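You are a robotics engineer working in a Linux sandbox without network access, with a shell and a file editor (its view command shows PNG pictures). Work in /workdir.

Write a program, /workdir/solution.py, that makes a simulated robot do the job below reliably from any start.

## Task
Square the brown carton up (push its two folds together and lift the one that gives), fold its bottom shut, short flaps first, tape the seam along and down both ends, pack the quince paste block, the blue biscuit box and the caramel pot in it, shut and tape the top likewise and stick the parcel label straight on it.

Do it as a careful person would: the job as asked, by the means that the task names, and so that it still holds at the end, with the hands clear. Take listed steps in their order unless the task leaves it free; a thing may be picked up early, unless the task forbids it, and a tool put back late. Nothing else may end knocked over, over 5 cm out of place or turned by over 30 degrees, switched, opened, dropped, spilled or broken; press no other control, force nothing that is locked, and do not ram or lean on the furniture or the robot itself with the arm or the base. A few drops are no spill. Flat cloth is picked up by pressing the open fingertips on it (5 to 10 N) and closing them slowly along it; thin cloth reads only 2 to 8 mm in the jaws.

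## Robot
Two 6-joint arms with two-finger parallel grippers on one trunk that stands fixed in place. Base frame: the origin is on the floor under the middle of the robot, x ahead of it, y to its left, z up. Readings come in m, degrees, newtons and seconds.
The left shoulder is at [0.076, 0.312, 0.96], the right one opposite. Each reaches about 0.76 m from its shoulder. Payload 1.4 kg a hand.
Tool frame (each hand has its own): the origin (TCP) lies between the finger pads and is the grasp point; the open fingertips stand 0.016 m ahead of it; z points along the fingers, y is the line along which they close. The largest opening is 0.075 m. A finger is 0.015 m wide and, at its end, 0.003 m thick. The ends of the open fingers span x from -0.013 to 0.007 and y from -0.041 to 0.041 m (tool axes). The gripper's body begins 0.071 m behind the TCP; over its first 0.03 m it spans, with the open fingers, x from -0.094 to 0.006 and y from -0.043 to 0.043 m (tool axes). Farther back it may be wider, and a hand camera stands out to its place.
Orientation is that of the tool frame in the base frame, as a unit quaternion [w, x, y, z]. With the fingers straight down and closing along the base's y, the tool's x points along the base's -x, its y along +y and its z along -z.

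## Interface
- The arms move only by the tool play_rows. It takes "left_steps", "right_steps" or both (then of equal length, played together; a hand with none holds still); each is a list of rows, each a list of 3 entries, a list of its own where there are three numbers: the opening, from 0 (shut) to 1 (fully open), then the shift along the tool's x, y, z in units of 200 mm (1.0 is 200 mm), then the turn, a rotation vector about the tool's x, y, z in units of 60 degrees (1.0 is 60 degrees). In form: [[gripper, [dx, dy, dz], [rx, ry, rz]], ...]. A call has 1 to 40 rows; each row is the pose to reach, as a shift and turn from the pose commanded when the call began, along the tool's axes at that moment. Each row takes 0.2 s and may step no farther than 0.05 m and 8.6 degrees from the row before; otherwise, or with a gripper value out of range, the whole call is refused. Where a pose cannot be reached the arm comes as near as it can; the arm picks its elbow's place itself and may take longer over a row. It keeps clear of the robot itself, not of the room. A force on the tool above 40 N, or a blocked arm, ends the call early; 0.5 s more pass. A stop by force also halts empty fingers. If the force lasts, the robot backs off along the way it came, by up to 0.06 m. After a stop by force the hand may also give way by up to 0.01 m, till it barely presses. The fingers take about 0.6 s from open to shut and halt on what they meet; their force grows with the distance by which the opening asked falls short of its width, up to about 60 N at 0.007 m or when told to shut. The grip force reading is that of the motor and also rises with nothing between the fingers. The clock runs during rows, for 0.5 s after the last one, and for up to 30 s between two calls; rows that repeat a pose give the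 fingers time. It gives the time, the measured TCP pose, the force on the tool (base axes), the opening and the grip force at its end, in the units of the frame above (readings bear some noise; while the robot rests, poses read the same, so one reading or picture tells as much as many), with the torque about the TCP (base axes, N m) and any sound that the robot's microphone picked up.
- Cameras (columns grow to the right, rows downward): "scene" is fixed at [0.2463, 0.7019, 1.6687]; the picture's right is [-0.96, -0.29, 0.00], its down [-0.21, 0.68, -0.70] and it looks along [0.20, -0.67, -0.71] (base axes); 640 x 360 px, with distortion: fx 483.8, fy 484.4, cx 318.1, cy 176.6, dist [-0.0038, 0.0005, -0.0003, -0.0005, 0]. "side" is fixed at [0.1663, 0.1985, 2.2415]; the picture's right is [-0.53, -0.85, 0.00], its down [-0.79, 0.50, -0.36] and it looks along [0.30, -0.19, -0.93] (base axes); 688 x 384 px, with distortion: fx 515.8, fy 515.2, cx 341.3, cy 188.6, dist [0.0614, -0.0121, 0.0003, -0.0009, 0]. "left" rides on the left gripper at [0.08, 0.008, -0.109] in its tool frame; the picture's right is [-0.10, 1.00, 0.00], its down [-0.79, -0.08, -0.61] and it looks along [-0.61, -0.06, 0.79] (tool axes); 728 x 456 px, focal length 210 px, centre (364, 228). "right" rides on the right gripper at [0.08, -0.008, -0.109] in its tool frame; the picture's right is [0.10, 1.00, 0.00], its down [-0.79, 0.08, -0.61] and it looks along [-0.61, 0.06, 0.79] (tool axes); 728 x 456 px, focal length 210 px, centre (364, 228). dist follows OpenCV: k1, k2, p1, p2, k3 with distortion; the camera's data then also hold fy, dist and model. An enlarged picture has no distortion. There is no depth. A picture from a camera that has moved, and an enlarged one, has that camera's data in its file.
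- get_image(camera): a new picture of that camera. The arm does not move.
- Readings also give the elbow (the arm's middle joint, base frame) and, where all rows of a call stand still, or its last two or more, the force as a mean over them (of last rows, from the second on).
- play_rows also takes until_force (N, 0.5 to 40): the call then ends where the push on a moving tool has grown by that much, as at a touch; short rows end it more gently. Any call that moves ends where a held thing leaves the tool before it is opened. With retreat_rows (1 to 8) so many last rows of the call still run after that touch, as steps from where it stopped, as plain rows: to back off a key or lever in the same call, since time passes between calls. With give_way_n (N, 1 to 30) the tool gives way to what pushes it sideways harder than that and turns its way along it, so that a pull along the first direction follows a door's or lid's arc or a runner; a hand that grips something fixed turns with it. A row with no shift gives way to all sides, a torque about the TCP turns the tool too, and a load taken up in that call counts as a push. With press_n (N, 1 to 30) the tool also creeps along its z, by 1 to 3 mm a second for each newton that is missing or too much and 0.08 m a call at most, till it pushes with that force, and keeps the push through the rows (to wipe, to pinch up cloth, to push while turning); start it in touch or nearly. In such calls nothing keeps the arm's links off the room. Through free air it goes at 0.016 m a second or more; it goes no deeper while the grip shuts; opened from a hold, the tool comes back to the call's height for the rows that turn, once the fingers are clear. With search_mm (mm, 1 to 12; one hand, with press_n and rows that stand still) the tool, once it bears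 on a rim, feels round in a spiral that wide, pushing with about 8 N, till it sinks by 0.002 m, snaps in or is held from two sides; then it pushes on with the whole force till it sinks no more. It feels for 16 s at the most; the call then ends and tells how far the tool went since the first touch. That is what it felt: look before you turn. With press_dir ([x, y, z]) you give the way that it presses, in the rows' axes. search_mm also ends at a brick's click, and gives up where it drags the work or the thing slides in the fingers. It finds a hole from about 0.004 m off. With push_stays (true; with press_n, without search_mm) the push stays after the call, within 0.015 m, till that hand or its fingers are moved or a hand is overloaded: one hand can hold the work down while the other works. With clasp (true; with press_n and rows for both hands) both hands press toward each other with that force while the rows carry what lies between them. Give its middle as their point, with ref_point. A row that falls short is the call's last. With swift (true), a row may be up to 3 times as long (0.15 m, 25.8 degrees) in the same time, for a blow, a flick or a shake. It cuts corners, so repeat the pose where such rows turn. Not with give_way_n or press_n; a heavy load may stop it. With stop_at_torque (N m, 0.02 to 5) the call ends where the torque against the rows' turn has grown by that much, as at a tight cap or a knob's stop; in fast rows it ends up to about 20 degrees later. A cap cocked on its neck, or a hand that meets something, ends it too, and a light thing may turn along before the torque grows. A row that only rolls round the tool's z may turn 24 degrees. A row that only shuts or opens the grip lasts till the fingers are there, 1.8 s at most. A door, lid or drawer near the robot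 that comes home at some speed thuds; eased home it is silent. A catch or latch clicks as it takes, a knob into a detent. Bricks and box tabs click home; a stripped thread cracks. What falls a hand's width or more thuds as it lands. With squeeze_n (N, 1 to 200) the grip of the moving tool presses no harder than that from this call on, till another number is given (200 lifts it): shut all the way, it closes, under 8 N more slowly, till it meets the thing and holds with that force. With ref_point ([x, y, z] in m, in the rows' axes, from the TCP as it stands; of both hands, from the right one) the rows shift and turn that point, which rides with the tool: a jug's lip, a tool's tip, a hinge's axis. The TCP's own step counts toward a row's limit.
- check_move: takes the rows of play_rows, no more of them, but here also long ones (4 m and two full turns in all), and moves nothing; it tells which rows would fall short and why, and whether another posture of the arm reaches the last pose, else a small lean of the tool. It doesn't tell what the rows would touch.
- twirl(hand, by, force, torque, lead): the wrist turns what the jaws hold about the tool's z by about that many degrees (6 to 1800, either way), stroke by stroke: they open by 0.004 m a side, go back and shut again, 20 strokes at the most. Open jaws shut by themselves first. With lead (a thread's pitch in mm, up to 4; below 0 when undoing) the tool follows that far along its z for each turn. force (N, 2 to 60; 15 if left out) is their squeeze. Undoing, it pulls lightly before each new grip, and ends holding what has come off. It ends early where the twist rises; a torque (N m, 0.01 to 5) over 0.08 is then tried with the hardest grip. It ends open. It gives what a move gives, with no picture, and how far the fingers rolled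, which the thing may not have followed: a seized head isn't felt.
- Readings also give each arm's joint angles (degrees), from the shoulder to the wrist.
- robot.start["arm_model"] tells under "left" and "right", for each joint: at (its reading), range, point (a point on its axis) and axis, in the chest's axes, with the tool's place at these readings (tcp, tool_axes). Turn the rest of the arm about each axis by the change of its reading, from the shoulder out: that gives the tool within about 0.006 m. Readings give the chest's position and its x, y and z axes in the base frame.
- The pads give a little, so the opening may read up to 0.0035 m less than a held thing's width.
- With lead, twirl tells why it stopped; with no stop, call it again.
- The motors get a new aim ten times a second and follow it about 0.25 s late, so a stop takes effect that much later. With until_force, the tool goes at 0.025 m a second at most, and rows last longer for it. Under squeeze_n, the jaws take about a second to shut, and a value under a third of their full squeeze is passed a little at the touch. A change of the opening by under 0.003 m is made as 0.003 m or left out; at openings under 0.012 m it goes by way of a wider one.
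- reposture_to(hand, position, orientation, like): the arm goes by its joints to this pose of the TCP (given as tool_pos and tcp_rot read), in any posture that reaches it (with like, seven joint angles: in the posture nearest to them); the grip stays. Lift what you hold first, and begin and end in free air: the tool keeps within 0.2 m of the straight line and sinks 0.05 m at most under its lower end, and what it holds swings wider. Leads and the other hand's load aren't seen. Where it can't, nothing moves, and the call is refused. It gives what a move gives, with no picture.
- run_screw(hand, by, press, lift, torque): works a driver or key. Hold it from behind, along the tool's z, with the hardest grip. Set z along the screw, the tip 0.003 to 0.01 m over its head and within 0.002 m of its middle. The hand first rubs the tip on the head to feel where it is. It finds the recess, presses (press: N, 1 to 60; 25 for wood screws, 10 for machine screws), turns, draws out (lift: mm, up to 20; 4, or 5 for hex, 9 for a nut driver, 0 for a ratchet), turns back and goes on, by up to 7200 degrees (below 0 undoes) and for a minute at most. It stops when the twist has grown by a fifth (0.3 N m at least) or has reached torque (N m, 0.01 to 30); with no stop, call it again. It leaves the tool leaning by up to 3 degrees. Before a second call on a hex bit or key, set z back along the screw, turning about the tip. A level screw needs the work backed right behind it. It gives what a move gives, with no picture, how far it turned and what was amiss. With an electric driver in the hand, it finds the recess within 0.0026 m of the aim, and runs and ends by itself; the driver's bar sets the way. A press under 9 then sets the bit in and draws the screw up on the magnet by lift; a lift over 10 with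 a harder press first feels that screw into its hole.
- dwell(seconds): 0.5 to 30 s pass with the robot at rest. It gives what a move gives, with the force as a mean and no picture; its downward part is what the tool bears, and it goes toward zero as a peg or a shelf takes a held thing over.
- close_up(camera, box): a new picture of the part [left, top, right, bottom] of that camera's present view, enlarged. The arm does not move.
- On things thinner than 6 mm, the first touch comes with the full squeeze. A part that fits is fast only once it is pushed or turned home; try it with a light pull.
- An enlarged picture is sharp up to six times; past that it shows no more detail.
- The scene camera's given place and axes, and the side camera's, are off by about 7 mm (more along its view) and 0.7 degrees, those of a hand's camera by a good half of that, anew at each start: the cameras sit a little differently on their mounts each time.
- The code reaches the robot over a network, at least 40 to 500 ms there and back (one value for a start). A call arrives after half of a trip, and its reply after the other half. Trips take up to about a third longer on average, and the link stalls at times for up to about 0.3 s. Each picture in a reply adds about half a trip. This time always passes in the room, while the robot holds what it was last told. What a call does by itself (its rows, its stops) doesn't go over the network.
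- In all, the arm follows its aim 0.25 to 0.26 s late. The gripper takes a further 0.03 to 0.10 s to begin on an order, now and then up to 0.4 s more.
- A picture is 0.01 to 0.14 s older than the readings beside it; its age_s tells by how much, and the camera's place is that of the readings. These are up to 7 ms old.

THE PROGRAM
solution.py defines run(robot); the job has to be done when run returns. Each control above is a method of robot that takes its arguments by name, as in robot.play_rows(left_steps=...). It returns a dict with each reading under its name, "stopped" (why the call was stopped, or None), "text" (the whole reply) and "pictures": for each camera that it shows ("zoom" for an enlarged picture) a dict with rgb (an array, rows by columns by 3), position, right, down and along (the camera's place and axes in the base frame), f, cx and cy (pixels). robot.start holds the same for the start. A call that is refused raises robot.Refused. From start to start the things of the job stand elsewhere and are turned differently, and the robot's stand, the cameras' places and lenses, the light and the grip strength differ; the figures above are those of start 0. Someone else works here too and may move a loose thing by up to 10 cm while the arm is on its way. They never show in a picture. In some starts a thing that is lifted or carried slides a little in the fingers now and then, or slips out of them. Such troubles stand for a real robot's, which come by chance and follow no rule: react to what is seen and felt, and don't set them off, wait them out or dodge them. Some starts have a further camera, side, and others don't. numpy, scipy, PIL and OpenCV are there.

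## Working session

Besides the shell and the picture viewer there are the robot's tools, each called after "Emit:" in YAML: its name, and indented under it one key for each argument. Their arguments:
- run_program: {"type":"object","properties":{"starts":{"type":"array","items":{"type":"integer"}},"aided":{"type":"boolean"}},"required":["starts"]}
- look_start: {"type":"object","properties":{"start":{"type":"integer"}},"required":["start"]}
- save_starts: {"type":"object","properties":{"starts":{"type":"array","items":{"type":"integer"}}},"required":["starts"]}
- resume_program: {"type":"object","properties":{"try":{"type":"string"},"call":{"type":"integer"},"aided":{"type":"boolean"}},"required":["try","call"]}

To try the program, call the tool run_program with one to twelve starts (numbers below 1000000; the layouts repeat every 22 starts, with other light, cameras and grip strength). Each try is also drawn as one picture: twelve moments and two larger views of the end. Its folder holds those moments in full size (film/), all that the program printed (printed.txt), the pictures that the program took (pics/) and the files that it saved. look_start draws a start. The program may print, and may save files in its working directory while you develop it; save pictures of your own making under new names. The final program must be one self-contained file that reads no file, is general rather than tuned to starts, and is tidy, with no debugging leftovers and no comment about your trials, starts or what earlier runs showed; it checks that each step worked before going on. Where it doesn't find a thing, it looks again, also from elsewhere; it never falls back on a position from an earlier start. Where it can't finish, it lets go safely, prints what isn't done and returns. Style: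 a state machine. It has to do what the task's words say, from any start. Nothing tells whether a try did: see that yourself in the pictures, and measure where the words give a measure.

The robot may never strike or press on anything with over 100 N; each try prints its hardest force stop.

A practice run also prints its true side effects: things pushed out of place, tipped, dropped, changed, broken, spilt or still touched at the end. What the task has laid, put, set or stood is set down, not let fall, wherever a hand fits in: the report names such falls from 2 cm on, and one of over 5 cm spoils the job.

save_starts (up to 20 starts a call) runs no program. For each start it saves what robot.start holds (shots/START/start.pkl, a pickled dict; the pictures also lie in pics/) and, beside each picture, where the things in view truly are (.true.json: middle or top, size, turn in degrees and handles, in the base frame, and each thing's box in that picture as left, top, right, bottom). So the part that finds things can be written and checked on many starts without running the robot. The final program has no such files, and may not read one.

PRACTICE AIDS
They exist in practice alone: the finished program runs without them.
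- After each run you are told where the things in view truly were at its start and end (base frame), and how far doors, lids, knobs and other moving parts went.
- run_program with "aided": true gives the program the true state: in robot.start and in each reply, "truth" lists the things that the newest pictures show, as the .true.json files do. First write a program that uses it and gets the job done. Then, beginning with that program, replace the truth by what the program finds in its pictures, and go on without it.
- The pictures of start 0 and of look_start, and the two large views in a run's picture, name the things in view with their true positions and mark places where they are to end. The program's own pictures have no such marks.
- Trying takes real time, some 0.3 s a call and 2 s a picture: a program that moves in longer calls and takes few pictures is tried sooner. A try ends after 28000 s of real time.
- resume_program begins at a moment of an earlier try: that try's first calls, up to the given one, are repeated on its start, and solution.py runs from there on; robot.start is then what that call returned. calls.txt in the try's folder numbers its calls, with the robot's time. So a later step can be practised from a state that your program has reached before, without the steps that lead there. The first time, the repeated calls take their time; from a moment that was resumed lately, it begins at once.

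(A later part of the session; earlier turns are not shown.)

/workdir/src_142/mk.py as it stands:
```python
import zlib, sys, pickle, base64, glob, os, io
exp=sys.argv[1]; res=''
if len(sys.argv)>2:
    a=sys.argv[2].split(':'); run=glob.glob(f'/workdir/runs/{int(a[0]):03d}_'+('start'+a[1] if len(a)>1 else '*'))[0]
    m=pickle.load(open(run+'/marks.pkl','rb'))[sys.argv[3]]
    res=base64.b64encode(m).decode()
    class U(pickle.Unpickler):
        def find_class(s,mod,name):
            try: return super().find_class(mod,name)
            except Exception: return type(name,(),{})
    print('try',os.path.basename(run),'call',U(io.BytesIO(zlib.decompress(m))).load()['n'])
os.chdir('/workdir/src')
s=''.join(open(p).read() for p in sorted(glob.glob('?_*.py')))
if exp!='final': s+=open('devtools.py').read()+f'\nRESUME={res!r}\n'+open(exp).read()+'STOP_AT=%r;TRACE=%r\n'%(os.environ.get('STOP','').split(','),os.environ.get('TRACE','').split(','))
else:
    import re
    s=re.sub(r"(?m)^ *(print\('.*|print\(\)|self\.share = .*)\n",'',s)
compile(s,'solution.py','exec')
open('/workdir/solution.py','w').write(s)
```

View /tmp/m.png

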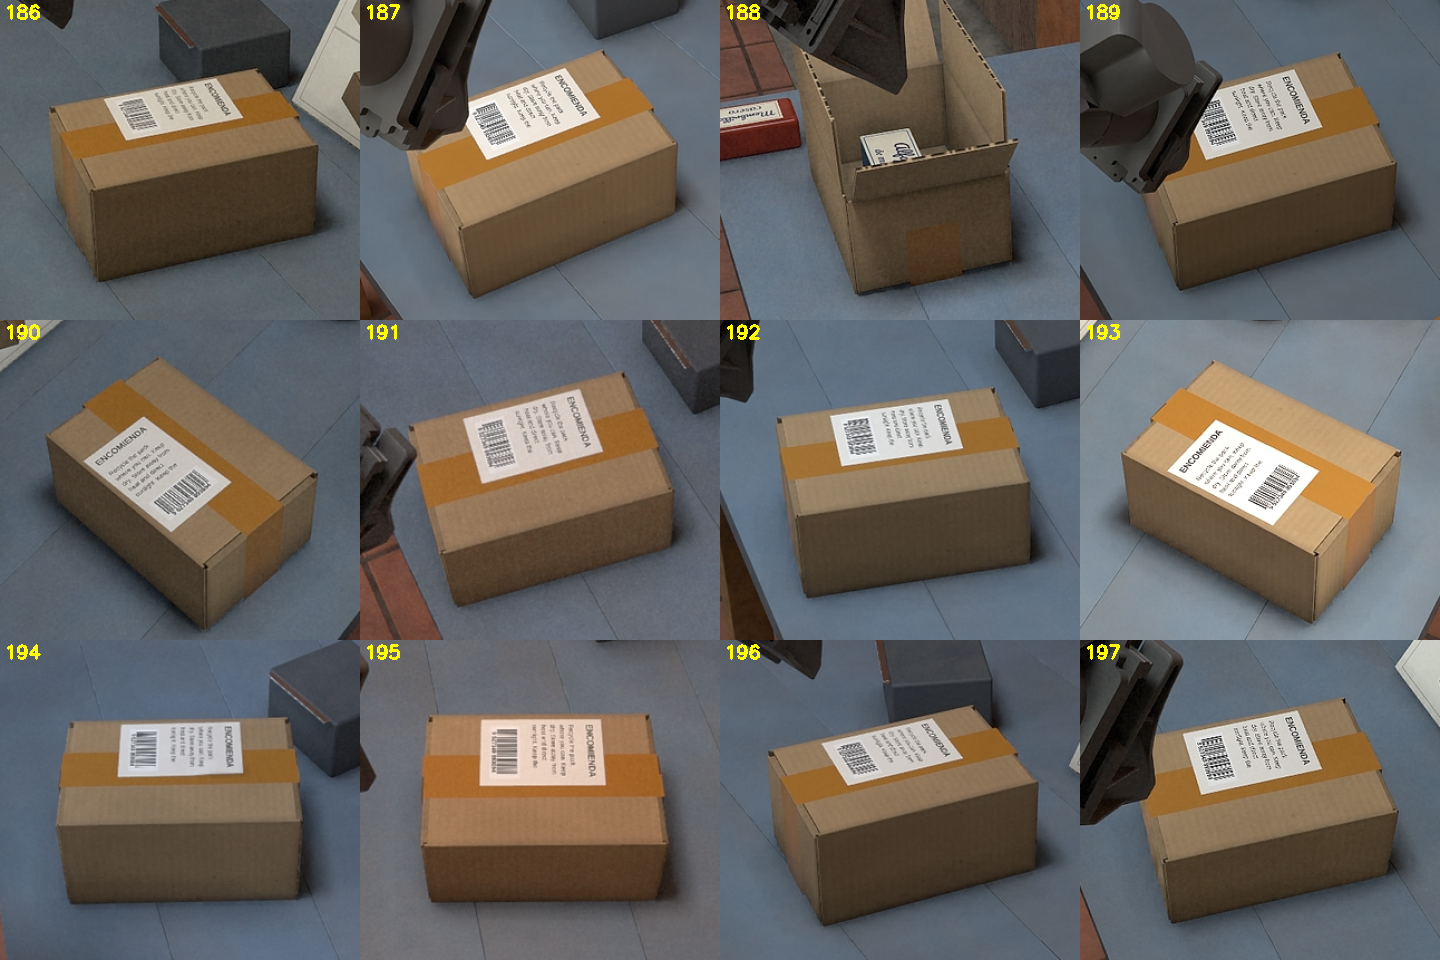

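View /workdir/runs/142_start188/film.png

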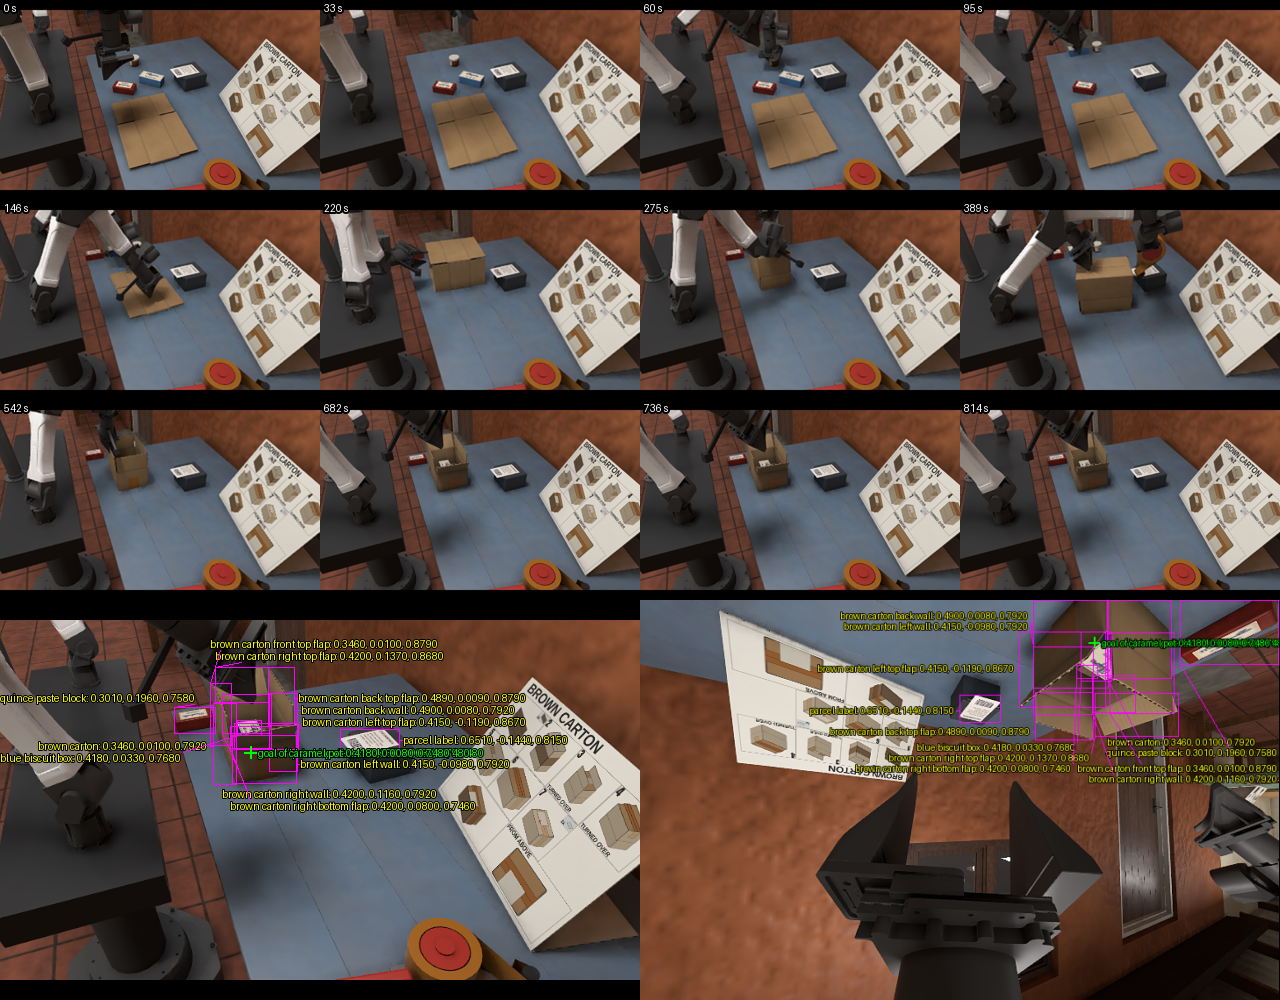

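```bash
cd /workdir/src; cat b_rig.py
```

```text
# ================================================================ moving the arms


class Rig:
    """Both arms, moved by the poses that the hands truly have in the base frame."""

    def __init__(self, robot):
        self.robot, self.now, self.heard = robot, {}, []
        self.note(robot.start)
        self.cameras = list(robot.start["pictures"])
        self.offset = {h: np.zeros(6) for h in HANDS}           # true joint angles less their readings
        self.shift = {h: np.zeros(3) for h in HANDS}            # true places of the arms' feet less the given ones
        self.mount = {c: np.eye(4) for c in self.cameras}       # corrections of the cameras' places
        self.sent = {h: self.read_pose(h) for h in HANDS}       # the commanded pose, as the robot has it
        self.cmd = dict(self.sent)                              # the same, as a true pose
        self.width = {h: min(0.075, self.opening(h)) for h in HANDS}
        self.load = {h: None for h in HANDS}
        self.astray = set(HANDS)
        self.table_tones = {c: [] for c in self.cameras}

    # ---- readings

    def note(self, reply):
        self.now.update({k: v for k, v in reply.items() if k != "pictures"})
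        self.heard += re.findall(r"rip|snap|thud", " ".join(re.findall(r"heard.*", reply["text"])))
        return reply

    def joints(self, hand):
        return np.delete(self.now[hand + "_joint angles"], 2)

    def opening(self, hand):
        return self.now[hand + "_opening"]

    def read_pose(self, hand):
        return pose(self.now[hand + "_tool_pos"], forward(hand, self.joints(hand))[:3, :3])

    def hand_at(self, hand, true_angles):
        points, _, T = chain(hand, true_angles)
        arm, shift = points[3] - points[1], self.shift[hand]
        return shifted(T, shift - np.interp(norm(arm), STRETCHED, FADING) * (shift @ unit(arm)) * unit(arm))

    def true_pose(self, hand, q):
        return self.hand_at(hand, q + self.offset[hand] + sag(hand, q))

    def tool(self, hand):
        """Where the hand truly is."""
        q = self.joints(hand)
        strain = np.clip(inverse(hand, self.sent[hand]) - q, -30, 30)
        return self.true_pose(hand, q - strain * GEAR_GIVE / MOTOR_GIVE)

    # ---- from true poses to commands

    def motors(self, hand, T):
        q = inverse(hand, T, self.shift[hand])
        return q - self.offset[hand] - sag(hand, q)

    def room(self, hand, T):
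        """Degrees left to the nearest joint limit."""
        q = self.motors(hand, T)
        return float(np.minimum(q - LIMITS[:, 0], LIMITS[:, 1] - q).min())

    def eased(self, hand, T, point=TIP, margin=3.0):
        """The reachable pose that has the point where T has it and is turned least from T."""
        if self.room(hand, T) >= margin:
            return T
        low, high, goal = LIMITS[:, 0] + margin, LIMITS[:, 1] - margin, apply(T, point)
        start = np.clip(self.motors(hand, T), low + 0.1, high - 0.1)
        error = self.offset[hand] + sag(hand, start)

        def misfit(q):
            S = self.hand_at(hand, q + error)
            return np.r_[3000 * (apply(S, point) - goal), 40 * (S - T)[:3, :3].ravel()]
        return self.true_pose(hand, least_squares(misfit, start, bounds=(low, high), xtol=1e-4, ftol=1e-5).x)

    def comfort(self, hand, *poses):
        """The least room at these poses; below three degrees it falls with the turn that makes a pose reachable."""
        return min(max(self.room(hand, T), 3 - 3 * angle_between(T, self.eased(hand, T))) for T in poses)

    def order(self, hand, T, force=None, point=TIP, margin=3.0):
        """The command that makes the soft arm rest at T, bearing its load, while its point pushes with this force."""
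        T = self.eased(hand, T, point, margin)
        loads = [l for l in (self.load[hand], None if force is None else (force, point)) if l is not None]
        if not loads:
            return T
        q = self.motors(hand, T)
        bend = (MOTOR_GIVE + GEAR_GIVE) * sum(levers(hand, q + self.offset[hand], p) @ f for f, p in loads)
        q = q + bend / max(1, abs(bend[1:4].sum()) / MOST_BEND)
        return self.true_pose(hand, np.clip(q, LIMITS[:, 0] + 1, LIMITS[:, 1] - 1))

    def command(self, hand, T):
        return forward(hand, self.motors(hand, self.eased(hand, T, margin=0.5)))

    # ---- moves

    def play(self, paths, widths=None, carrying=False, **options):
        """Plays a list of poses for each hand, one a row; a stop, a shortfall or the loss of what is carried is trouble."""
        count = max(len(p) for p in paths.values())
        plan = []
        for i in range(count):
            row = {}
            for h, path in paths.items():
                T = path[min(i, len(path) - 1)]
                w = (widths or {}).get(h, self.width[h])
                row[h] = (T, self.command(h, T), w if np.isscalar(w) else w[min(i, len(w) - 1)])
            plan.append(row)
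        while plan:
            plan = self.within_steps(plan)
            part = plan[:40]
            rows = {h + "_steps": [self.row(h, *row[h][1:]) for row in part] for h in part[0]}
            reply = self.note(self.robot.play_rows(**rows, **options))
            stop = reply["stopped"]
            short = [h for h in HANDS if any(k.startswith(h + " hand out of reach") for k in reply)]
            last = re.search(r"(?:stopped in|arm can:) row (\d+)", reply["text"])
            done = min(int(last.group(1)), len(part)) if last else len(part)
            idle = {h: (self.cmd[h], self.sent[h], self.width[h]) for h in HANDS if h not in part[0]}
            for h, reached in part[done - 1].items():
                self.cmd[h], self.sent[h], self.width[h] = reached
            for h in HANDS if stop else short:      # a stop takes the force off both hands, also off one that stood still
                self.sent[h], self.cmd[h] = self.read_pose(h), self.true_pose(h, self.joints(h))
                self.astray.add(h)
            if short:
                raise Trouble(f"the {short[0]} hand can't get there")
            if stop and (carrying or "left the tool" not in stop):
                raise Trouble(stop)
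            plan = [{**idle, **row} for row in plan[done - 1:]] if stop else plan[done:]

    def within_steps(self, plan):
        """Adds rows where a step would be too long."""
        at, out = {h: (self.cmd[h], self.sent[h]) for h in plan[0]}, []
        for row in plan:
            n = self.steps({h: at[h][1] for h in row}, {h: row[h][1] for h in row}, 0.049, 8.4)
            out += [{h: (blend(at[h][0], T, k / n), blend(at[h][1], S, k / n), w) for h, (T, S, w) in row.items()} for k in range(1, n)]
            out.append(row)
            at = row
        return out

    def row(self, hand, S, width):
        D = inv(self.sent[hand]) @ S
        return [float(np.clip(width / 0.075, 0, 1)), (D[:3, 3] / 0.2).tolist(), (rotvec(D[:3, :3]) / 60).tolist()]

    @staticmethod
    def steps(at, to, step, turn):
        return max(1, math.ceil(max(max(norm(to[h][:3, 3] - at[h][:3, 3]) / step, angle_between(at[h], to[h]) / turn) for h in to)))

    def go(self, *stages, step=0.03, turn=7.0, widths=None, **options):
        """Moves in straight lines through stages, each {hand: pose}, with "width": {hand: w} to work the jaws along."""
        hands = [h for h in HANDS if any(h in stage for stage in stages)]
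        at, width = {h: self.cmd[h] for h in hands}, {h: (widths or {}).get(h, self.width[h]) for h in hands}
        paths, jaws = {h: [] for h in hands}, {h: [] for h in hands}
        for stage in stages:
            to = {h: stage.get(h, at[h]) for h in hands}
            n = self.steps(at, to, step, turn)
            for h in hands:
                w = stage.get("width", {}).get(h, width[h])
                paths[h] += [blend(at[h], to[h], k / n) for k in range(1, n + 1)]
                jaws[h] += list(np.linspace(width[h], w, n + 1)[1:])
                width[h] = w
            at = to
        self.play(paths, jaws, **options)

    def move(self, hand, *poses, width=None, **options):
        self.go(*({hand: T} for T in poses), widths=None if width is None else {hand: width}, **options)

    def swing(self, hand, targets, step=0.04, turn=7.5):
        """Rows that go by the joints from the commanded pose through the targets."""
        path, a = [], self.motors(hand, self.cmd[hand])
        for B in targets:
            b, share = self.motors(hand, self.eased(hand, B, margin=0.5)), np.linspace(0, 1, 21)
            fine = [self.true_pose(hand, a + (b - a) * s) for s in share]
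            cost = np.cumsum([0] + [max(norm(P[:3, 3] - Q[:3, 3]) / step, angle_between(P, Q) / turn) for P, Q in zip(fine, fine[1:])])
            marks = np.linspace(0, cost[-1], max(1, math.ceil(cost[-1])) + 1)[1:]
            path += [self.true_pose(hand, a + (b - a) * s) for s in np.interp(marks, cost, share)]
            a = b
        return path

    def travel(self, widths=None, carrying=False, **ways):
        """Moves the named hands through free air, by their joints, to a pose or through a list of them."""
        for h in self.astray & set(ways):
            self.sync(h)
        self.play({h: self.swing(h, w if isinstance(w, list) else [w]) for h, w in ways.items()}, widths, carrying)

    def sync(self, hand):
        """An absolute move to where the hand is meant to be, after which the commanded pose is known again."""
        q = np.clip(self.motors(hand, self.cmd[hand]), LIMITS[:, 0] + 2, LIMITS[:, 1] - 2)
        S = forward(hand, q)
        x, y, z, w = Rotation.from_matrix(S[:3, :3]).as_quat()
        try:
            self.note(self.robot.reposture_to(hand=hand, position=S[:3, 3].tolist(), orientation=[w, x, y, z], like=np.insert(q, 2, 0).tolist()))
        except self.robot.Refused:
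            return
        self.sent[hand], self.cmd[hand] = S, self.true_pose(hand, q)
        self.astray.discard(hand)

    def settle(self, point=TIP, within=0.002, **goals):
        """Adds to the command what the joints' friction has left undone."""
        for _ in range(3):
            off = {h: apply(T, point) - apply(self.tool(h), point) for h, T in goals.items()}
            stage = {h: shifted(self.cmd[h], d) for h, d in off.items() if within < norm(d) < 0.025}
            if not stage:
                break
            self.go(stage)

    def jaws(self, squeeze=None, rows=2, **widths):
        self.play({h: [self.cmd[h]] * rows for h in widths}, widths, **({"squeeze_n": squeeze} if squeeze else {}))

    def wait(self, seconds):
        self.note(self.robot.dwell(seconds=seconds))

    # ---- pictures

    def view(self, reply, camera, name):
        view = View(reply["pictures"][name], camera)
        if camera in HANDS:
            view.joints = self.joints(camera)
            view.seat = inv(forward(camera, view.joints)) @ view.T
        view.T = (self.tool(camera) if camera in HANDS else np.eye(4)) @ self.mount[camera] @ view.seat
        if name == camera and len(self.table_tones[camera]) < 9:
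            self.table_tones[camera].append(table_tone(view.rgb))
        view.colours = colours_of(view.rgb, np.median(self.table_tones[camera], axis=0))
        return view

    def look(self, camera):
        return self.view(self.note(self.robot.get_image(camera=camera)), camera, camera)

    def zoom(self, whole, point, radius):
        """An enlarged picture of the part of a view that shows a ball."""
        height, width = whole.colours.shape
        half = min(0.5, radius / norm(point - whole.T[:3, 3]) * whole.f[1] / height) * vec(width, height)
        middle = np.clip(whole.project(point), half, vec(width, height) - half)
        reply = self.robot.close_up(camera=whole.camera, box=[*(middle - half).tolist(), *(middle + half).tolist()])
        return self.view(self.note(reply), whole.camera, "zoom")
```

```bash
cd /workdir/src; cat x8.py; grep -n "ROBOT_BODY\|def hand_balls\|OPEN_HAND *=\|TABLE_TOP *=\|def arm_base\|^LIMITS" *.py | grep -v "^x"; sed -n '/^def hand_balls/,/^OPEN_HAND/p' c_models.py a_geometry.py; STOP=spread python3 mk.py x8.py
```

```text
import builtins
LOG=open('log.txt','w',buffering=1)
def print(*a,**k): builtins.print(*a,**k,file=LOG)
say=builtins.print
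def report(job):
    scene,rig=job.scene,job.rig; th=rig.robot.fresh
    try:
        if scene.box is None: tube_err(scene,'  ',scene.share[0])
        else: box_err(scene,'  ',scene.share[0])
        if scene.share[1]: print('   (wide search %d)'%scene.share[1])
        if scene.box is not None:
            b,z,_=true_box(th,scene.box[2]); F=placed(b[0],b[1],z,b[2])
            if job.done and job.done[-1] in GOODS:
                print('   goods',*[n[0]+fm(1000*apply(inv(F),t['centre']))+'y%.0f t%.0f'%(wrap(t['yaw']-b[2],180),t['tilt']) for n in job.done if n in GOODS for t in [rig.robot.th.get(TRUE_NAME[n])] if t])
            if 'top taped' in job.done and 'parcel label' in th:
                t=th['parcel label']; print('   true label',fm(1000*apply(inv(F),t['centre'])),'yaw%.0f'%wrap(t['yaw']+90-b[2],180),'tilt',t['tilt'],fm(1000*(vec(*t['foot_top_z'])-z)))
    except Exception as e: print('   report failed',repr(e))
class Stop(Exception): pass
def run(robot):
    scene,rig,extra=begin(robot)
    job=Job.__new__(Job); job.rig,job.scene,job.done,job.tries=rig,scene,[],collections.Counter(); state='survey'; trail=[]
    job.spot=None
    if extra: state,job.done,job.tries=extra[:3]; job.spot=extra[3] if len(extra)>3 else None if scene.box is None else scene.box[:3].copy()
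    job.taping_spot=extra[4] if extra and len(extra)>4 else job.spot
    if 'INSPECT' in TRACE: state='inspect'
    if 'S84' in TRACE: scene.box[4:]=0,84,0,84
    if RESUME and abs(robot.start['t']-rig.now['t'])>15:
        rig.note(robot.start); rig.astray=set(HANDS)
        for h in HANDS: rig.sent[h],rig.cmd[h],rig.width[h]=rig.read_pose(h),rig.true_pose(h,rig.joints(h)),rig.opening(h)
        rig.look('scene'); rig.look('left')
        for n in GOODS:
            if n in scene.places and TRUE_NAME[n] in rig.robot.th: scene.places[n]=true_place(rig.robot.th,n)
    tracing=[False]; _play=Rig.play
    def play(self,*a,**k):
        try: _play(self,*a,**k)
        finally:
            if tracing[0] in ('square','drag','stand') and scene.box is None:
                T,sq,fl=true_carton(rig); F=T@inv(FLAT_TO_TUBE); lf=apply(F,(0,.175,0)); rf=apply(F,vec(0,-.035,CARD)+SHORT*vec(0,-cosd(sq),sind(sq)))
                print('  @%d'%rig.robot.n,'lf',fm(1000*(lf-TABLE*Z)),'yaw%.0f sq%.0f tilt%.0f rz%.0f'%(heading(F[:3,0]),sq,math.degrees(math.acos(min(1,F[2,2]))),1000*(rf[2]-TABLE)),'l',fm(1000*(apply(rig.tool('left'),TIP)-lf)),'r',fm(1000*(apply(rig.tool('right'),TIP)-rf)),'o%.0f'%(1000*rig.opening('right')),*[fm(rig.now[h+'_wrist_force']) for h in HANDS],'lean',*['%.0f'%math.degrees(math.asin(rig.tool(h)[1,2])) for h in HANDS])
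            elif tracing[0] and scene.box is None:
                n=rig.robot.n; print('  @%d'%n,*[k[0]+fm(true_place(rig.robot.th,k)*(1000,1000,1)) for k in GOODS],fm(1000*apply(rig.tool('left'),STRAIGHT_EDGE)),fm(rig.now['left_wrist_force']))
            if tracing[0]=='turn':
                n=rig.robot.n; rig.zoom(scene.overview,vec(.44,-.1,.9),0.25); T,sq,fl=true_carton(rig)
                print('  @%d'%n,fm(1000*T[:3,3]),fm(T[:3,0],2),*[h[0]+''.join(fm(1000*apply(inv(T)@rig.tool(h),(0,s*rig.opening(h)/2,.016))) for s in (-1,1)) for h in HANDS])
            elif tracing[0] and scene.box is not None:
                n=rig.robot.n; rig.robot.fresh={}; save_views([rig.zoom(scene.overview,scene.rim()[:3,3],0.17)],'z%03d'%n,dict(rig.robot.fresh))
                try:
                    t,z,tilt=true_box(rig.robot.fresh,scene.box[2]); F=inv(placed(t[0],t[1],z,t[2]))
                    print('  @%d'%n,fm(t*(1000,1000,1,1,1,1,1,1)),'tilt%.0f'%tilt,*[h[0]+fm(1000*apply(F@rig.tool(h),STRAIGHT_EDGE))+'o%.0f'%(1000*rig.opening(h)) for h in HANDS],fm(rig.now['left_wrist_force']))
                except Exception as e: print('  @%d'%n,repr(e))
    Rig.play=play; _go=Rig.go
    def go(self,*st,**k):
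        if tracing[0] and 'split' in TRACE:
            m=3 if tracing[0]=='turn' else 1
            for i in range(0,len(st),m): _go(self,*st[i:i+m],**k)
        else: _go(self,*st,**k)
    Rig.go=go
    drops=[t for t in TRACE if t.startswith('D:')]; _tape=tape_seam
    def dropping(scene):
        if not drops:
            if 'ONLY' in TRACE: raise Stop()
            return _tape(scene)
        d=[float(a) for a in drops.pop(0).split(':')[1:]]; job.tries.clear(); print('DROP',d)
        gun=Gun(scene); gun.fetch(); path=rig.swing('right',[gun.order(0.12,0.03,50,aside=-0.15)])
        rig.play({'right':path[:max(1,int(len(path)*d[0]))]})
        if len(d)>1: rig.move('right',gun.order(d[1],0.075,55,aside=d[4]),gun.order(d[1],d[2],d[3],aside=d[4]))
        rig.jaws(right=0.05); rig.wait(1.5); rig.jaws(right=0); raise Trouble('dropped')
    globals()['tape_seam']=dropping
    def wrap_state(name):
        f=getattr(job,name)
        def g():
            if name=='inspect' and 'inspect' in STOP_AT and trail: raise Stop()
            if name!='inspect':
                tries=job.tries.copy(); tries[name,len(job.done)]-=1
                if scene.overview is not None: mark(scene,'%s%d'%(name,rig.robot.n),(name,job.done,tries,job.spot,job.taping_spot))
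                if name in STOP_AT and trail: raise Stop()
                trail.append(name)
            tracing[0]=name in TRACE and name
            try: r=f()
            except (Trouble,robot.Refused) as e:
                trail.append('!%d[%s]'%(rig.robot.n,str(e)[:60])); status(rig,'\n   at trouble'); save_views([rig.look('scene')],'t%03d'%rig.robot.n,dict(rig.robot.th)); show_truth(rig); raise
            if name=='inspect': report(job)
            if name in ('survey','clear','recover'): things(scene,'  ')
            return r
        setattr(job,name,g)
    for n,f in list(Job.__dict__.items()):
        if callable(f) and n not in ('__init__','work','let_go','unpacked','tried','reach','at_spot','forget'): wrap_state(n)
    try: job.work(state)
    except Stop: pass
    except Exception: traceback.print_exc(file=LOG); trail.append('CRASH')
    if 'PEEK' in TRACE and 'labelled' in job.done:
        try:
            s=np.sign(scene.overview.T[1,3]+0.15)
            for k in range(2):
                shove(scene,vec(0.46,-0.1*s*0-0.05,s*(28,55)[k])); scene.find_carton()
        except Exception as e: print('peek',repr(e)); job.let_go()
        scene.carton_views()
    say(' '.join(t for t in trail if t[0] in '!C') or 'smooth run',len(trail),len(job.done))

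a_geometry.py:119:LIMITS = np.array([[-148, 173], [-88, 118], [25, 175], [-88, 88], [2, 178], [-118, 118]], float)
a_geometry.py:136:def arm_base(hand):
c_models.py:132:def hand_balls(width):
c_models.py:155:TABLE_TOP = block(np.eye(4), (0, 0, TABLE - 0.1), (3, 3, 0.2))
c_models.py:156:ROBOT_BODY = block(np.eye(4), (0, 0, 0.44), (0.33, 1.2, 0.88))
j_tape.py:27:                  clearance(rig.order("right", W @ flap_pinch(42), -8 * Z), SHUT_HAND, [ROBOT_BODY]) - 0.012,
j_z_gun.py:97:    return scene.obstacles(GUN) + carton + [ROBOT_BODY]
k_pack.py:35:    return clearance(pose(wrist), vec((0, 0, 0, 0.041)), [ROBOT_BODY]) < 0
def hand_balls(width):
    """The gripper and its camera as balls (x, y, z, radius) in the tool frame."""
    balls = []
    for z in (0.013, 0.005, -0.006, -0.02, -0.038, -0.06):
        depth = (TIP[2] - z) / 0.087
        r = 0.002 + 0.009 * depth
        for x in np.linspace(0.006 - r, r - 0.011 - 0.081 * depth, 2 + int(4 * depth)):
            balls += [(x, s * (width / 2 + r), z, r) for s in (-1, 1)]
    balls += [(x, y, -0.087, 0.017) for x in np.linspace(-0.08, -0.008, 4) for y in (-0.03, 0, 0.03)]
    balls += [(x, 0, -0.12, 0.007) for x in np.linspace(0, 0.06, 5)]
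    return np.array(balls + [(-0.044, 0, -0.125, 0.034), (-0.044, 0, -0.166, 0.04), (0.08, 0, -0.112, 0.016)])


OPEN_HAND, SHUT_HAND = hand_balls(0.075), hand_balls(0.0)
```

Emit:
run_program:
  starts: [188]
  aided: true

```text
start 188: the program ran to its end; ended at 703 s after 397 calls; force stops 0; side effects: none; picture: runs/143_start188/film.png
truly, at the start (base frame, m): brown carton middle [0.411, -0.28, 0.742], turned -92.0 degrees; quince paste block middle [0.375, -0.099, 0.758], turned 145.0 degrees; brown carton inside top [0.367, -0.279, 0.813], turned -92.0 degrees; blue biscuit box middle [0.512, -0.082, 0.761], turned -44.0 degrees; caramel pot middle [0.483, 0.109, 0.764], turned -102.0 degrees; parcel label middle [0.651, -0.144, 0.815], turned -88.0 degrees; brown carton left bottom flap middle [0.33, -0.242, 0.748], turned to 0.0 degrees (shut 90.0, open 0.0); brown carton front bottom flap middle [0.325, -0.277, 0.742], turned to 0.0 degrees (shut 90.0, open 0.0); brown carton back bottom flap middle [0.32, -0.417, 0.751], turned to 0.0 degrees (shut 90.0, open 0.0); brown carton left wall middle [0.413, -0.245, 0.748], turned to 2.0 degrees (shut 90.0, open 0.0); brown carton right bottom flap middle [0.322, -0.452, 0.744], turned to -0.0 degrees (shut 90.0, open 0.0); brown carton back wall middle [0.406, -0.42, 0.751], turned to 178.0 degrees (shut 90.0, open 0.0); brown carton right wall middle [0.405, -0.455, 0.744], turned to 2.0 degrees (shut 90.0, open 0.0); brown carton left top flap middle [0.495, -0.248, 0.748], turned to 0.0 degrees (shut 90.0, open 0.0); brown carton front top flap middle [0.498, -0.283, 0.742], turned to 0.0 degrees (shut 90.0, open 0.0); brown carton back top flap middle [0.492, -0.423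, 0.751], turned to 0.0 degrees (shut 90.0, open 0.0)
truly, at the end (base frame, m): brown carton middle [0.349, 0.011, 0.792], turned 89.0 degrees; quince paste block middle [0.421, 0.031, 0.806], turned 89.0 degrees; brown carton inside top [0.421, 0.01, 0.748], turned 89.0 degrees; blue biscuit box middle [0.423, 0.035, 0.768], turned -90.0 degrees; caramel pot middle [0.424, -0.056, 0.771], turned -58.0 degrees; parcel label middle [0.651, -0.144, 0.815], turned -88.0 degrees; brown carton right top flap middle [0.422, 0.138, 0.868], turned to -35.4 degrees (shut 90.0, open 0.0); brown carton front top flap middle [0.349, 0.011, 0.879], turned to -0.5 degrees (shut 90.0, open 0.0); brown carton right wall middle [0.422, 0.117, 0.792], turned to 89.6 degrees (shut 90.0, open 0.0); brown carton left top flap middle [0.419, -0.12, 0.866], turned to -40.0 degrees (shut 90.0, open 0.0); brown carton back top flap middle [0.493, 0.01, 0.879], turned to -0.1 degrees (shut 90.0, open 0.0); brown carton right bottom flap middle [0.422, 0.081, 0.746], turned to 89.8 degrees (shut 90.0, open 0.0); brown carton left wall middle [0.42, -0.097, 0.792], turned to 89.6 degrees (shut 90.0, open 0.0); brown carton back wall middle [0.493, 0.01, 0.792], turned to 90.4 degrees (shut 90.0, open 0.0); brown carton front bottom flap middle [0.385, 0.01, 0.742], turned to 90.2 degrees (shut 90.0, open 0.0); brown carton back bottom flap middle [0.457, 0.01, 0.742], turned to 90.2 degrees (shut 90.0, open 0.0)
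truly, parts that move: brown carton left bottom flap turns from 90 (shut) to 0 (open) degrees: 0 at the start, 0 to 117.5 on the way, 89.9 at the end; brown carton front bottom flap turns from 90 (shut) to 0 (open) degrees: 0 at the start, -0.4 to 90.4 on the way, 90.2 at the end; brown carton back bottom flap turns from 90 (shut) to 0 (open) degrees: 0 at the start, -12.3 to 90.4 on the way, 90.2 at the end; brown carton left wall turns from 90 (shut) to 0 (open) degrees: 2 at the start, 2 to 135 on the way, 89.6 at the end; brown carton right bottom flap turns from 90 (shut) to 0 (open) degrees: -0 at the start, -0 to 117.5 on the way, 89.8 at the end; brown carton back wall turns from 90 (shut) to 0 (open) degrees: 178 at the start, 45 to 178 on the way, 90.4 at the end; brown carton right wall turns from 90 (shut) to 0 (open) degrees: 2 at the start, 2 to 135 on the way, 89.6 at the end; brown carton left top flap turns from 90 (shut) to 0 (open) degrees: 0 at the start, -80 to 3.6 on the way, -40 at the end
!328[stopped in row 6 (left hand): the held thing left the tool; ] 17 6
```

```bash
cd /workdir/src; L=/workdir/runs/143_start188/log.txt; sed -n 1,14p $L | cut -c1-200; echo ...; sed -n '/MARK flare/,$p' $L | cut -c1-200; sed -n 110,150p a_geometry.py; cat plan.py; sed -n 1,60p devtools.py | cut -c1-220
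```

```text
   B(514,-81,-44)e(2,1,-0) Q(378,-98,-35)e(3,1,0) C(485,111,0)e(2,2,0)
MARK clear37 t48
   carry c (540,260,180) 0.02
   grip c (2,0,3) 0.75 T(-0,4,3)tilt1
   carry b (430,260,180) 0.02
   grip b (-4,0,6) 0.82 T(-1,2,5)tilt1
   carry q (300,260,180) 0.02
   grip q (0,0,3) 0.92 T(4,2,3)tilt1
   C(539,258,180)e(-3,2,0) B(432,259,-180)e(1,2,-0) Q(300,259,179)e(2,1,0)
   tube (412,-351,-2,2) e (3,-1,0,-0) tilt0 a0.97
MARK drag93 t132
   confirm (-4,1,1) 0.88 (-0,-0,-0) 0.81
   tube (462,-118,2,2) e (3,-0,0,-0) tilt0 a0.97
MARK square103 t155
...
MARK flare285 t542
   confirm (-1,3,-0) 0.85 (-1,3,-0) 0.87
   box (421,10,89,90,0,-35,-0,-40) e (2,-3,0,-1,1,2,4,1)  a0.91
MARK pack297 t561
   confirm (-1,-0,-0) 0.88 (-1,-1,-0) 0.88
   grip c (-5,1,-0) 0.86 T(-2,3,-1)tilt2
   down (-2,-0,1)
   box (421,10,89,90,0,-35,-0,-40) e (2,-3,0,-1,1,1,5,1)  a0.91
   goods c(-66,-4,-72)y33 t0
MARK pack319 t595
   [328 play_rows] stopped in row 6 (left hand): the held thing left the tool

   at trouble L p(431,260,896) e(0,0,0) 0.0d F(-2,-0,-1) o18.4 | R p(322,-339,1103) e(0,-0,0) 0.0d F(-0,0,0) o0.0
 T: sq89.6 bb=90 fb=90 lb=90 lt=-40 rb=90 rt=-35 p(421,10,792) x(-0.00,0.00,1.00) y(-0.01,-1.00,0.00)
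pack: stopped in row 6 (left hand): the held thing left the tool; the commanded pose is now the measured one
MARK recover338 t626
   B(429,259,-182)e(2,2,-1) Q(298,261,179)e(0,3,-0)
   box (421,10,89,90,0,-35,-0,-40) e (1,-2,1,-2,0,-1,5,-0)  a0.90
   goods c(-66,-4,-72)y33 t0
MARK pack354 t635
   confirm (0,-1,-1) 0.90 (-0,-2,-1) 0.90
   grip b (-3,0,3) 0.81 T(-5,2,3)tilt5
   down (-1,-2,-0)
   box (421,10,89,90,-0,-35,-0,-40) e (1,-1,1,-1,0,-0,5,-0)  a0.89
   goods c(-66,-4,-72)y33 t0 b(26,-2,-75)y1 t3
MARK pack374 t667
   confirm (-0,-2,-1) 0.90 (-0,-3,-1) 0.90
   grip q (2,0,-3) 0.81 T(0,2,-2)tilt5
   down (-5,0,0)
   box (421,10,89,90,-0,-35,-0,-40) e (1,-1,1,-2,0,-1,6,-0)  a0.91
   goods c(-66,-4,-72)y33 t0 b(25,-2,-75)y1 t3 q(21,0,-37)y-0 t3
MARK spread397 t701


def toward(degrees, pitch=0.0):
    """The direction with this heading, pitched down."""
    return vec(cosd(degrees) * cosd(pitch), sind(degrees) * cosd(pitch), -sind(pitch))


# ================================================================ arm kinematics

LIMITS = np.array([[-148, 173], [-88, 118], [25, 175], [-88, 88], [2, 178], [-118, 118]], float)
UPPER_ARM, FOREARM, WRIST_LINK = 0.264, vec(0.245, 0, 0.06), 0.074
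WRIST_IN_TOOL = vec(-0.044, 0, -0.1663)
TOOL_AT_ZERO = np.column_stack([-Z, Y, X])
TIP = vec(0, 0, 0.016)
STRAIGHT_EDGE = vec(0.006, 0, 0.016)                       # the fingertips' corner on the camera's side
MOTOR_GIVE = np.degrees(1 / vec(80, 80, 80, 10, 10, 10))   # degrees for a newton metre, seen in the readings
GEAR_GIVE = vec(0.05, 0.05, 0.05, 0.5, 0.5, 0.5)           # the same behind the readings
MOST_BEND = 38                                             # a hand that is held farther off its command counts as blocked
STRETCHED, FADING = vec(0.493, 0.515), vec(0, 0.6)         # an arm's shift along itself fades as it stretches to these lengths
HAND_MIDDLE, BORNE = vec(-0.03, 0, -0.1), vec(0, 24, 12, 9, 13, 9)


def side_of(hand):
    return 1 if hand == "left" else -1


def arm_base(hand):
    return vec(0.06, 0.3 * side_of(hand), 0.96)


def chain(hand, q):
    """A point on each joint's axis, the axes, and the tool's pose at joint angles q."""
    s = side_of(hand)
    R = spin((0, 0, -s * q[0]))
    across = R[:, 1]
    shoulder = arm_base(hand) + 0.02 * R[:, 0]
    elbow = shoulder + R @ spin((0, q[1], 0)) @ (UPPER_ARM * Z)
    joint = elbow + R @ spin((0, q[1] + q[2] - 90, 0)) @ FOREARM
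    R = R @ spin((0, q[1] + q[2] + q[3] - 90, 0))
    wrist, swing = joint + WRIST_LINK * R[:, 0], s * R[:, 2]
    R = R @ spin((0, 0, s * (q[4] - 90))) @ spin((-s * q[5], 0, 0)) @ TOOL_AT_ZERO
exec(open('/workdir/src/off.py').read())
from multiprocessing import Pool
import builtins
log=[]
def print(*a,**k): pass
def take_goods(scene,name,choose): return choose(scene.places[name])
def set_down(scene,name,E,G,lift):
    scene.places[name]=vec(*E[:2,3],heading(E[:3,0])); log.append('%s%s%s e%.0f'%(name[0],fm(scene.places[name]*(1000,1000,1)),'^'*(lift>.03),scene.rig.motors('left',E@G)[2]))
def one(a):
    log.clear(); scene,rig=state(*a); rig.move=lambda *a,**k:None; scene.seek=lambda *a:None; scene.approach=lambda n,*a:log.append('draw '+n[0])
    try:
        clear_table(scene); scene.box=vec(*packing_spot(scene),90,0,0,0,0); scene.legs=False
        for n in PACKING:
            for _ in range(5):
                if ready(scene,n,scene.places[n]): break
                log.append('|'); make_ready(scene,n)
            else: log.append('NOT READY '+n)
            scene.places.pop(n)
    except Trouble as e: log.append('TROUBLE '+str(e))
    return a[0]+' '+' '.join(log)
with Pool(8) as p:
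    for r in p.map(one,[('114:101','clear37')]+list(layouts().values())): builtins.print(r)

# ---------------------------------------------------------------- DEV ONLY
import pickle, zlib, base64, copy, traceback, time
from PIL import Image
np.set_printoptions(precision=4, suppress=True, linewidth=200)


class Spy:
    def __init__(self, robot, n):
        self._r = robot; self.n = n; self.start = robot.start; self.Refused = robot.Refused; self.last = None; self.th = {}; self.fresh = {}
    def __getattr__(self, name):
        f = getattr(self._r, name)
        def g(**k):
            r = f(**k); self.n += 1; self.last = r; self.th.update({t['name']: t for t in r.get('truth') or []}); self.fresh.update({t['name']: t for t in r.get('truth') or []} if name in ('get_image', 'close_up') else {
            extra = [l for l in r['text'].split('\n') if not any(l.startswith(p) for p in ('t:', 'left_', 'right_', 'chest', 'taken', 'left joints allow', 'right joints allow', 'stops so far')) and 'times; it has' not in
            if extra and name not in ('check_move','reposture_to'): print('   [%d %s]' % (self.n, name), ' | '.join(extra).replace('; the commanded pose is now the measured one','')[:200])
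            return r
        return g

def plain(o):
    return o
SAVED = {}
def mark(scene, name, extra=None):
    rig = scene.rig; keep = rig.robot; rig.robot = None; ov = scene.overview; rgb = ov.rgb; ov.rgb = None; ov.colours = np.zeros(ov.colours.shape, np.uint8)
    SAVED[name] = zlib.compress(pickle.dumps(dict(n=keep.n, rig=rig.__dict__, scene={k: v for k, v in scene.__dict__.items() if k not in ('rig', 'overview')}, ov=ov.__dict__, extra=extra)))
    rig.robot = keep; ov.rgb = rgb
    pickle.dump(SAVED, open('marks.pkl', 'wb'))
    print('MARK', name, 't%.0f' % rig.now.get('t'))

def begin(robot):
    st = pickle.loads(zlib.decompress(base64.b64decode(RESUME))) if RESUME else None
    rig = Rig.__new__(Rig)
    spy = Spy(robot, st['n'] if st else 0)
    scene = Scene(rig)
    if st:
        rig.__dict__.update(st['rig']); rig.robot = spy; scene.__dict__.update(st['scene'])
        scene.overview = View.__new__(View); scene.overview.__dict__.update(st['ov'])
    else:
        rig.__init__(spy)
    return scene, rig, (st['extra'] if st else None)

def save(view, name, extra=None):
    Image.fromarray(view.rgb).save(name + '.png'); pickle.dump(dict(T=view.T, f=view.f, c=view.c, camera=view.camera, extra=extra), open(name + '.pkl', 'wb'))

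def status(rig, tag='', hands=HANDS):
    out = []
    for h in hands:
        T = rig.tool(h); C = rig.cmd[h]
        out.append('%s p%s e%s %.1fd F%s o%.1f' % (h[0].upper(), fm(T[:3, 3] * 1000), fm((T[:3, 3] - C[:3, 3]) * 1000), angle_between(T, C), fm(rig.now[h+'_wrist_force']), rig.opening(h) * 1000))
    print(tag, ' | '.join(out))

def fm(v, d=0):
    return '(' + ','.join(('%.' + str(d) + 'f') % a for a in v) + ')'

def zoom_at(rig, camera, p, half, name=None):
    z = rig.zoom(rig.look(camera), p, half)
    if name: save(z, name)
    return z

def truth(rig):
```

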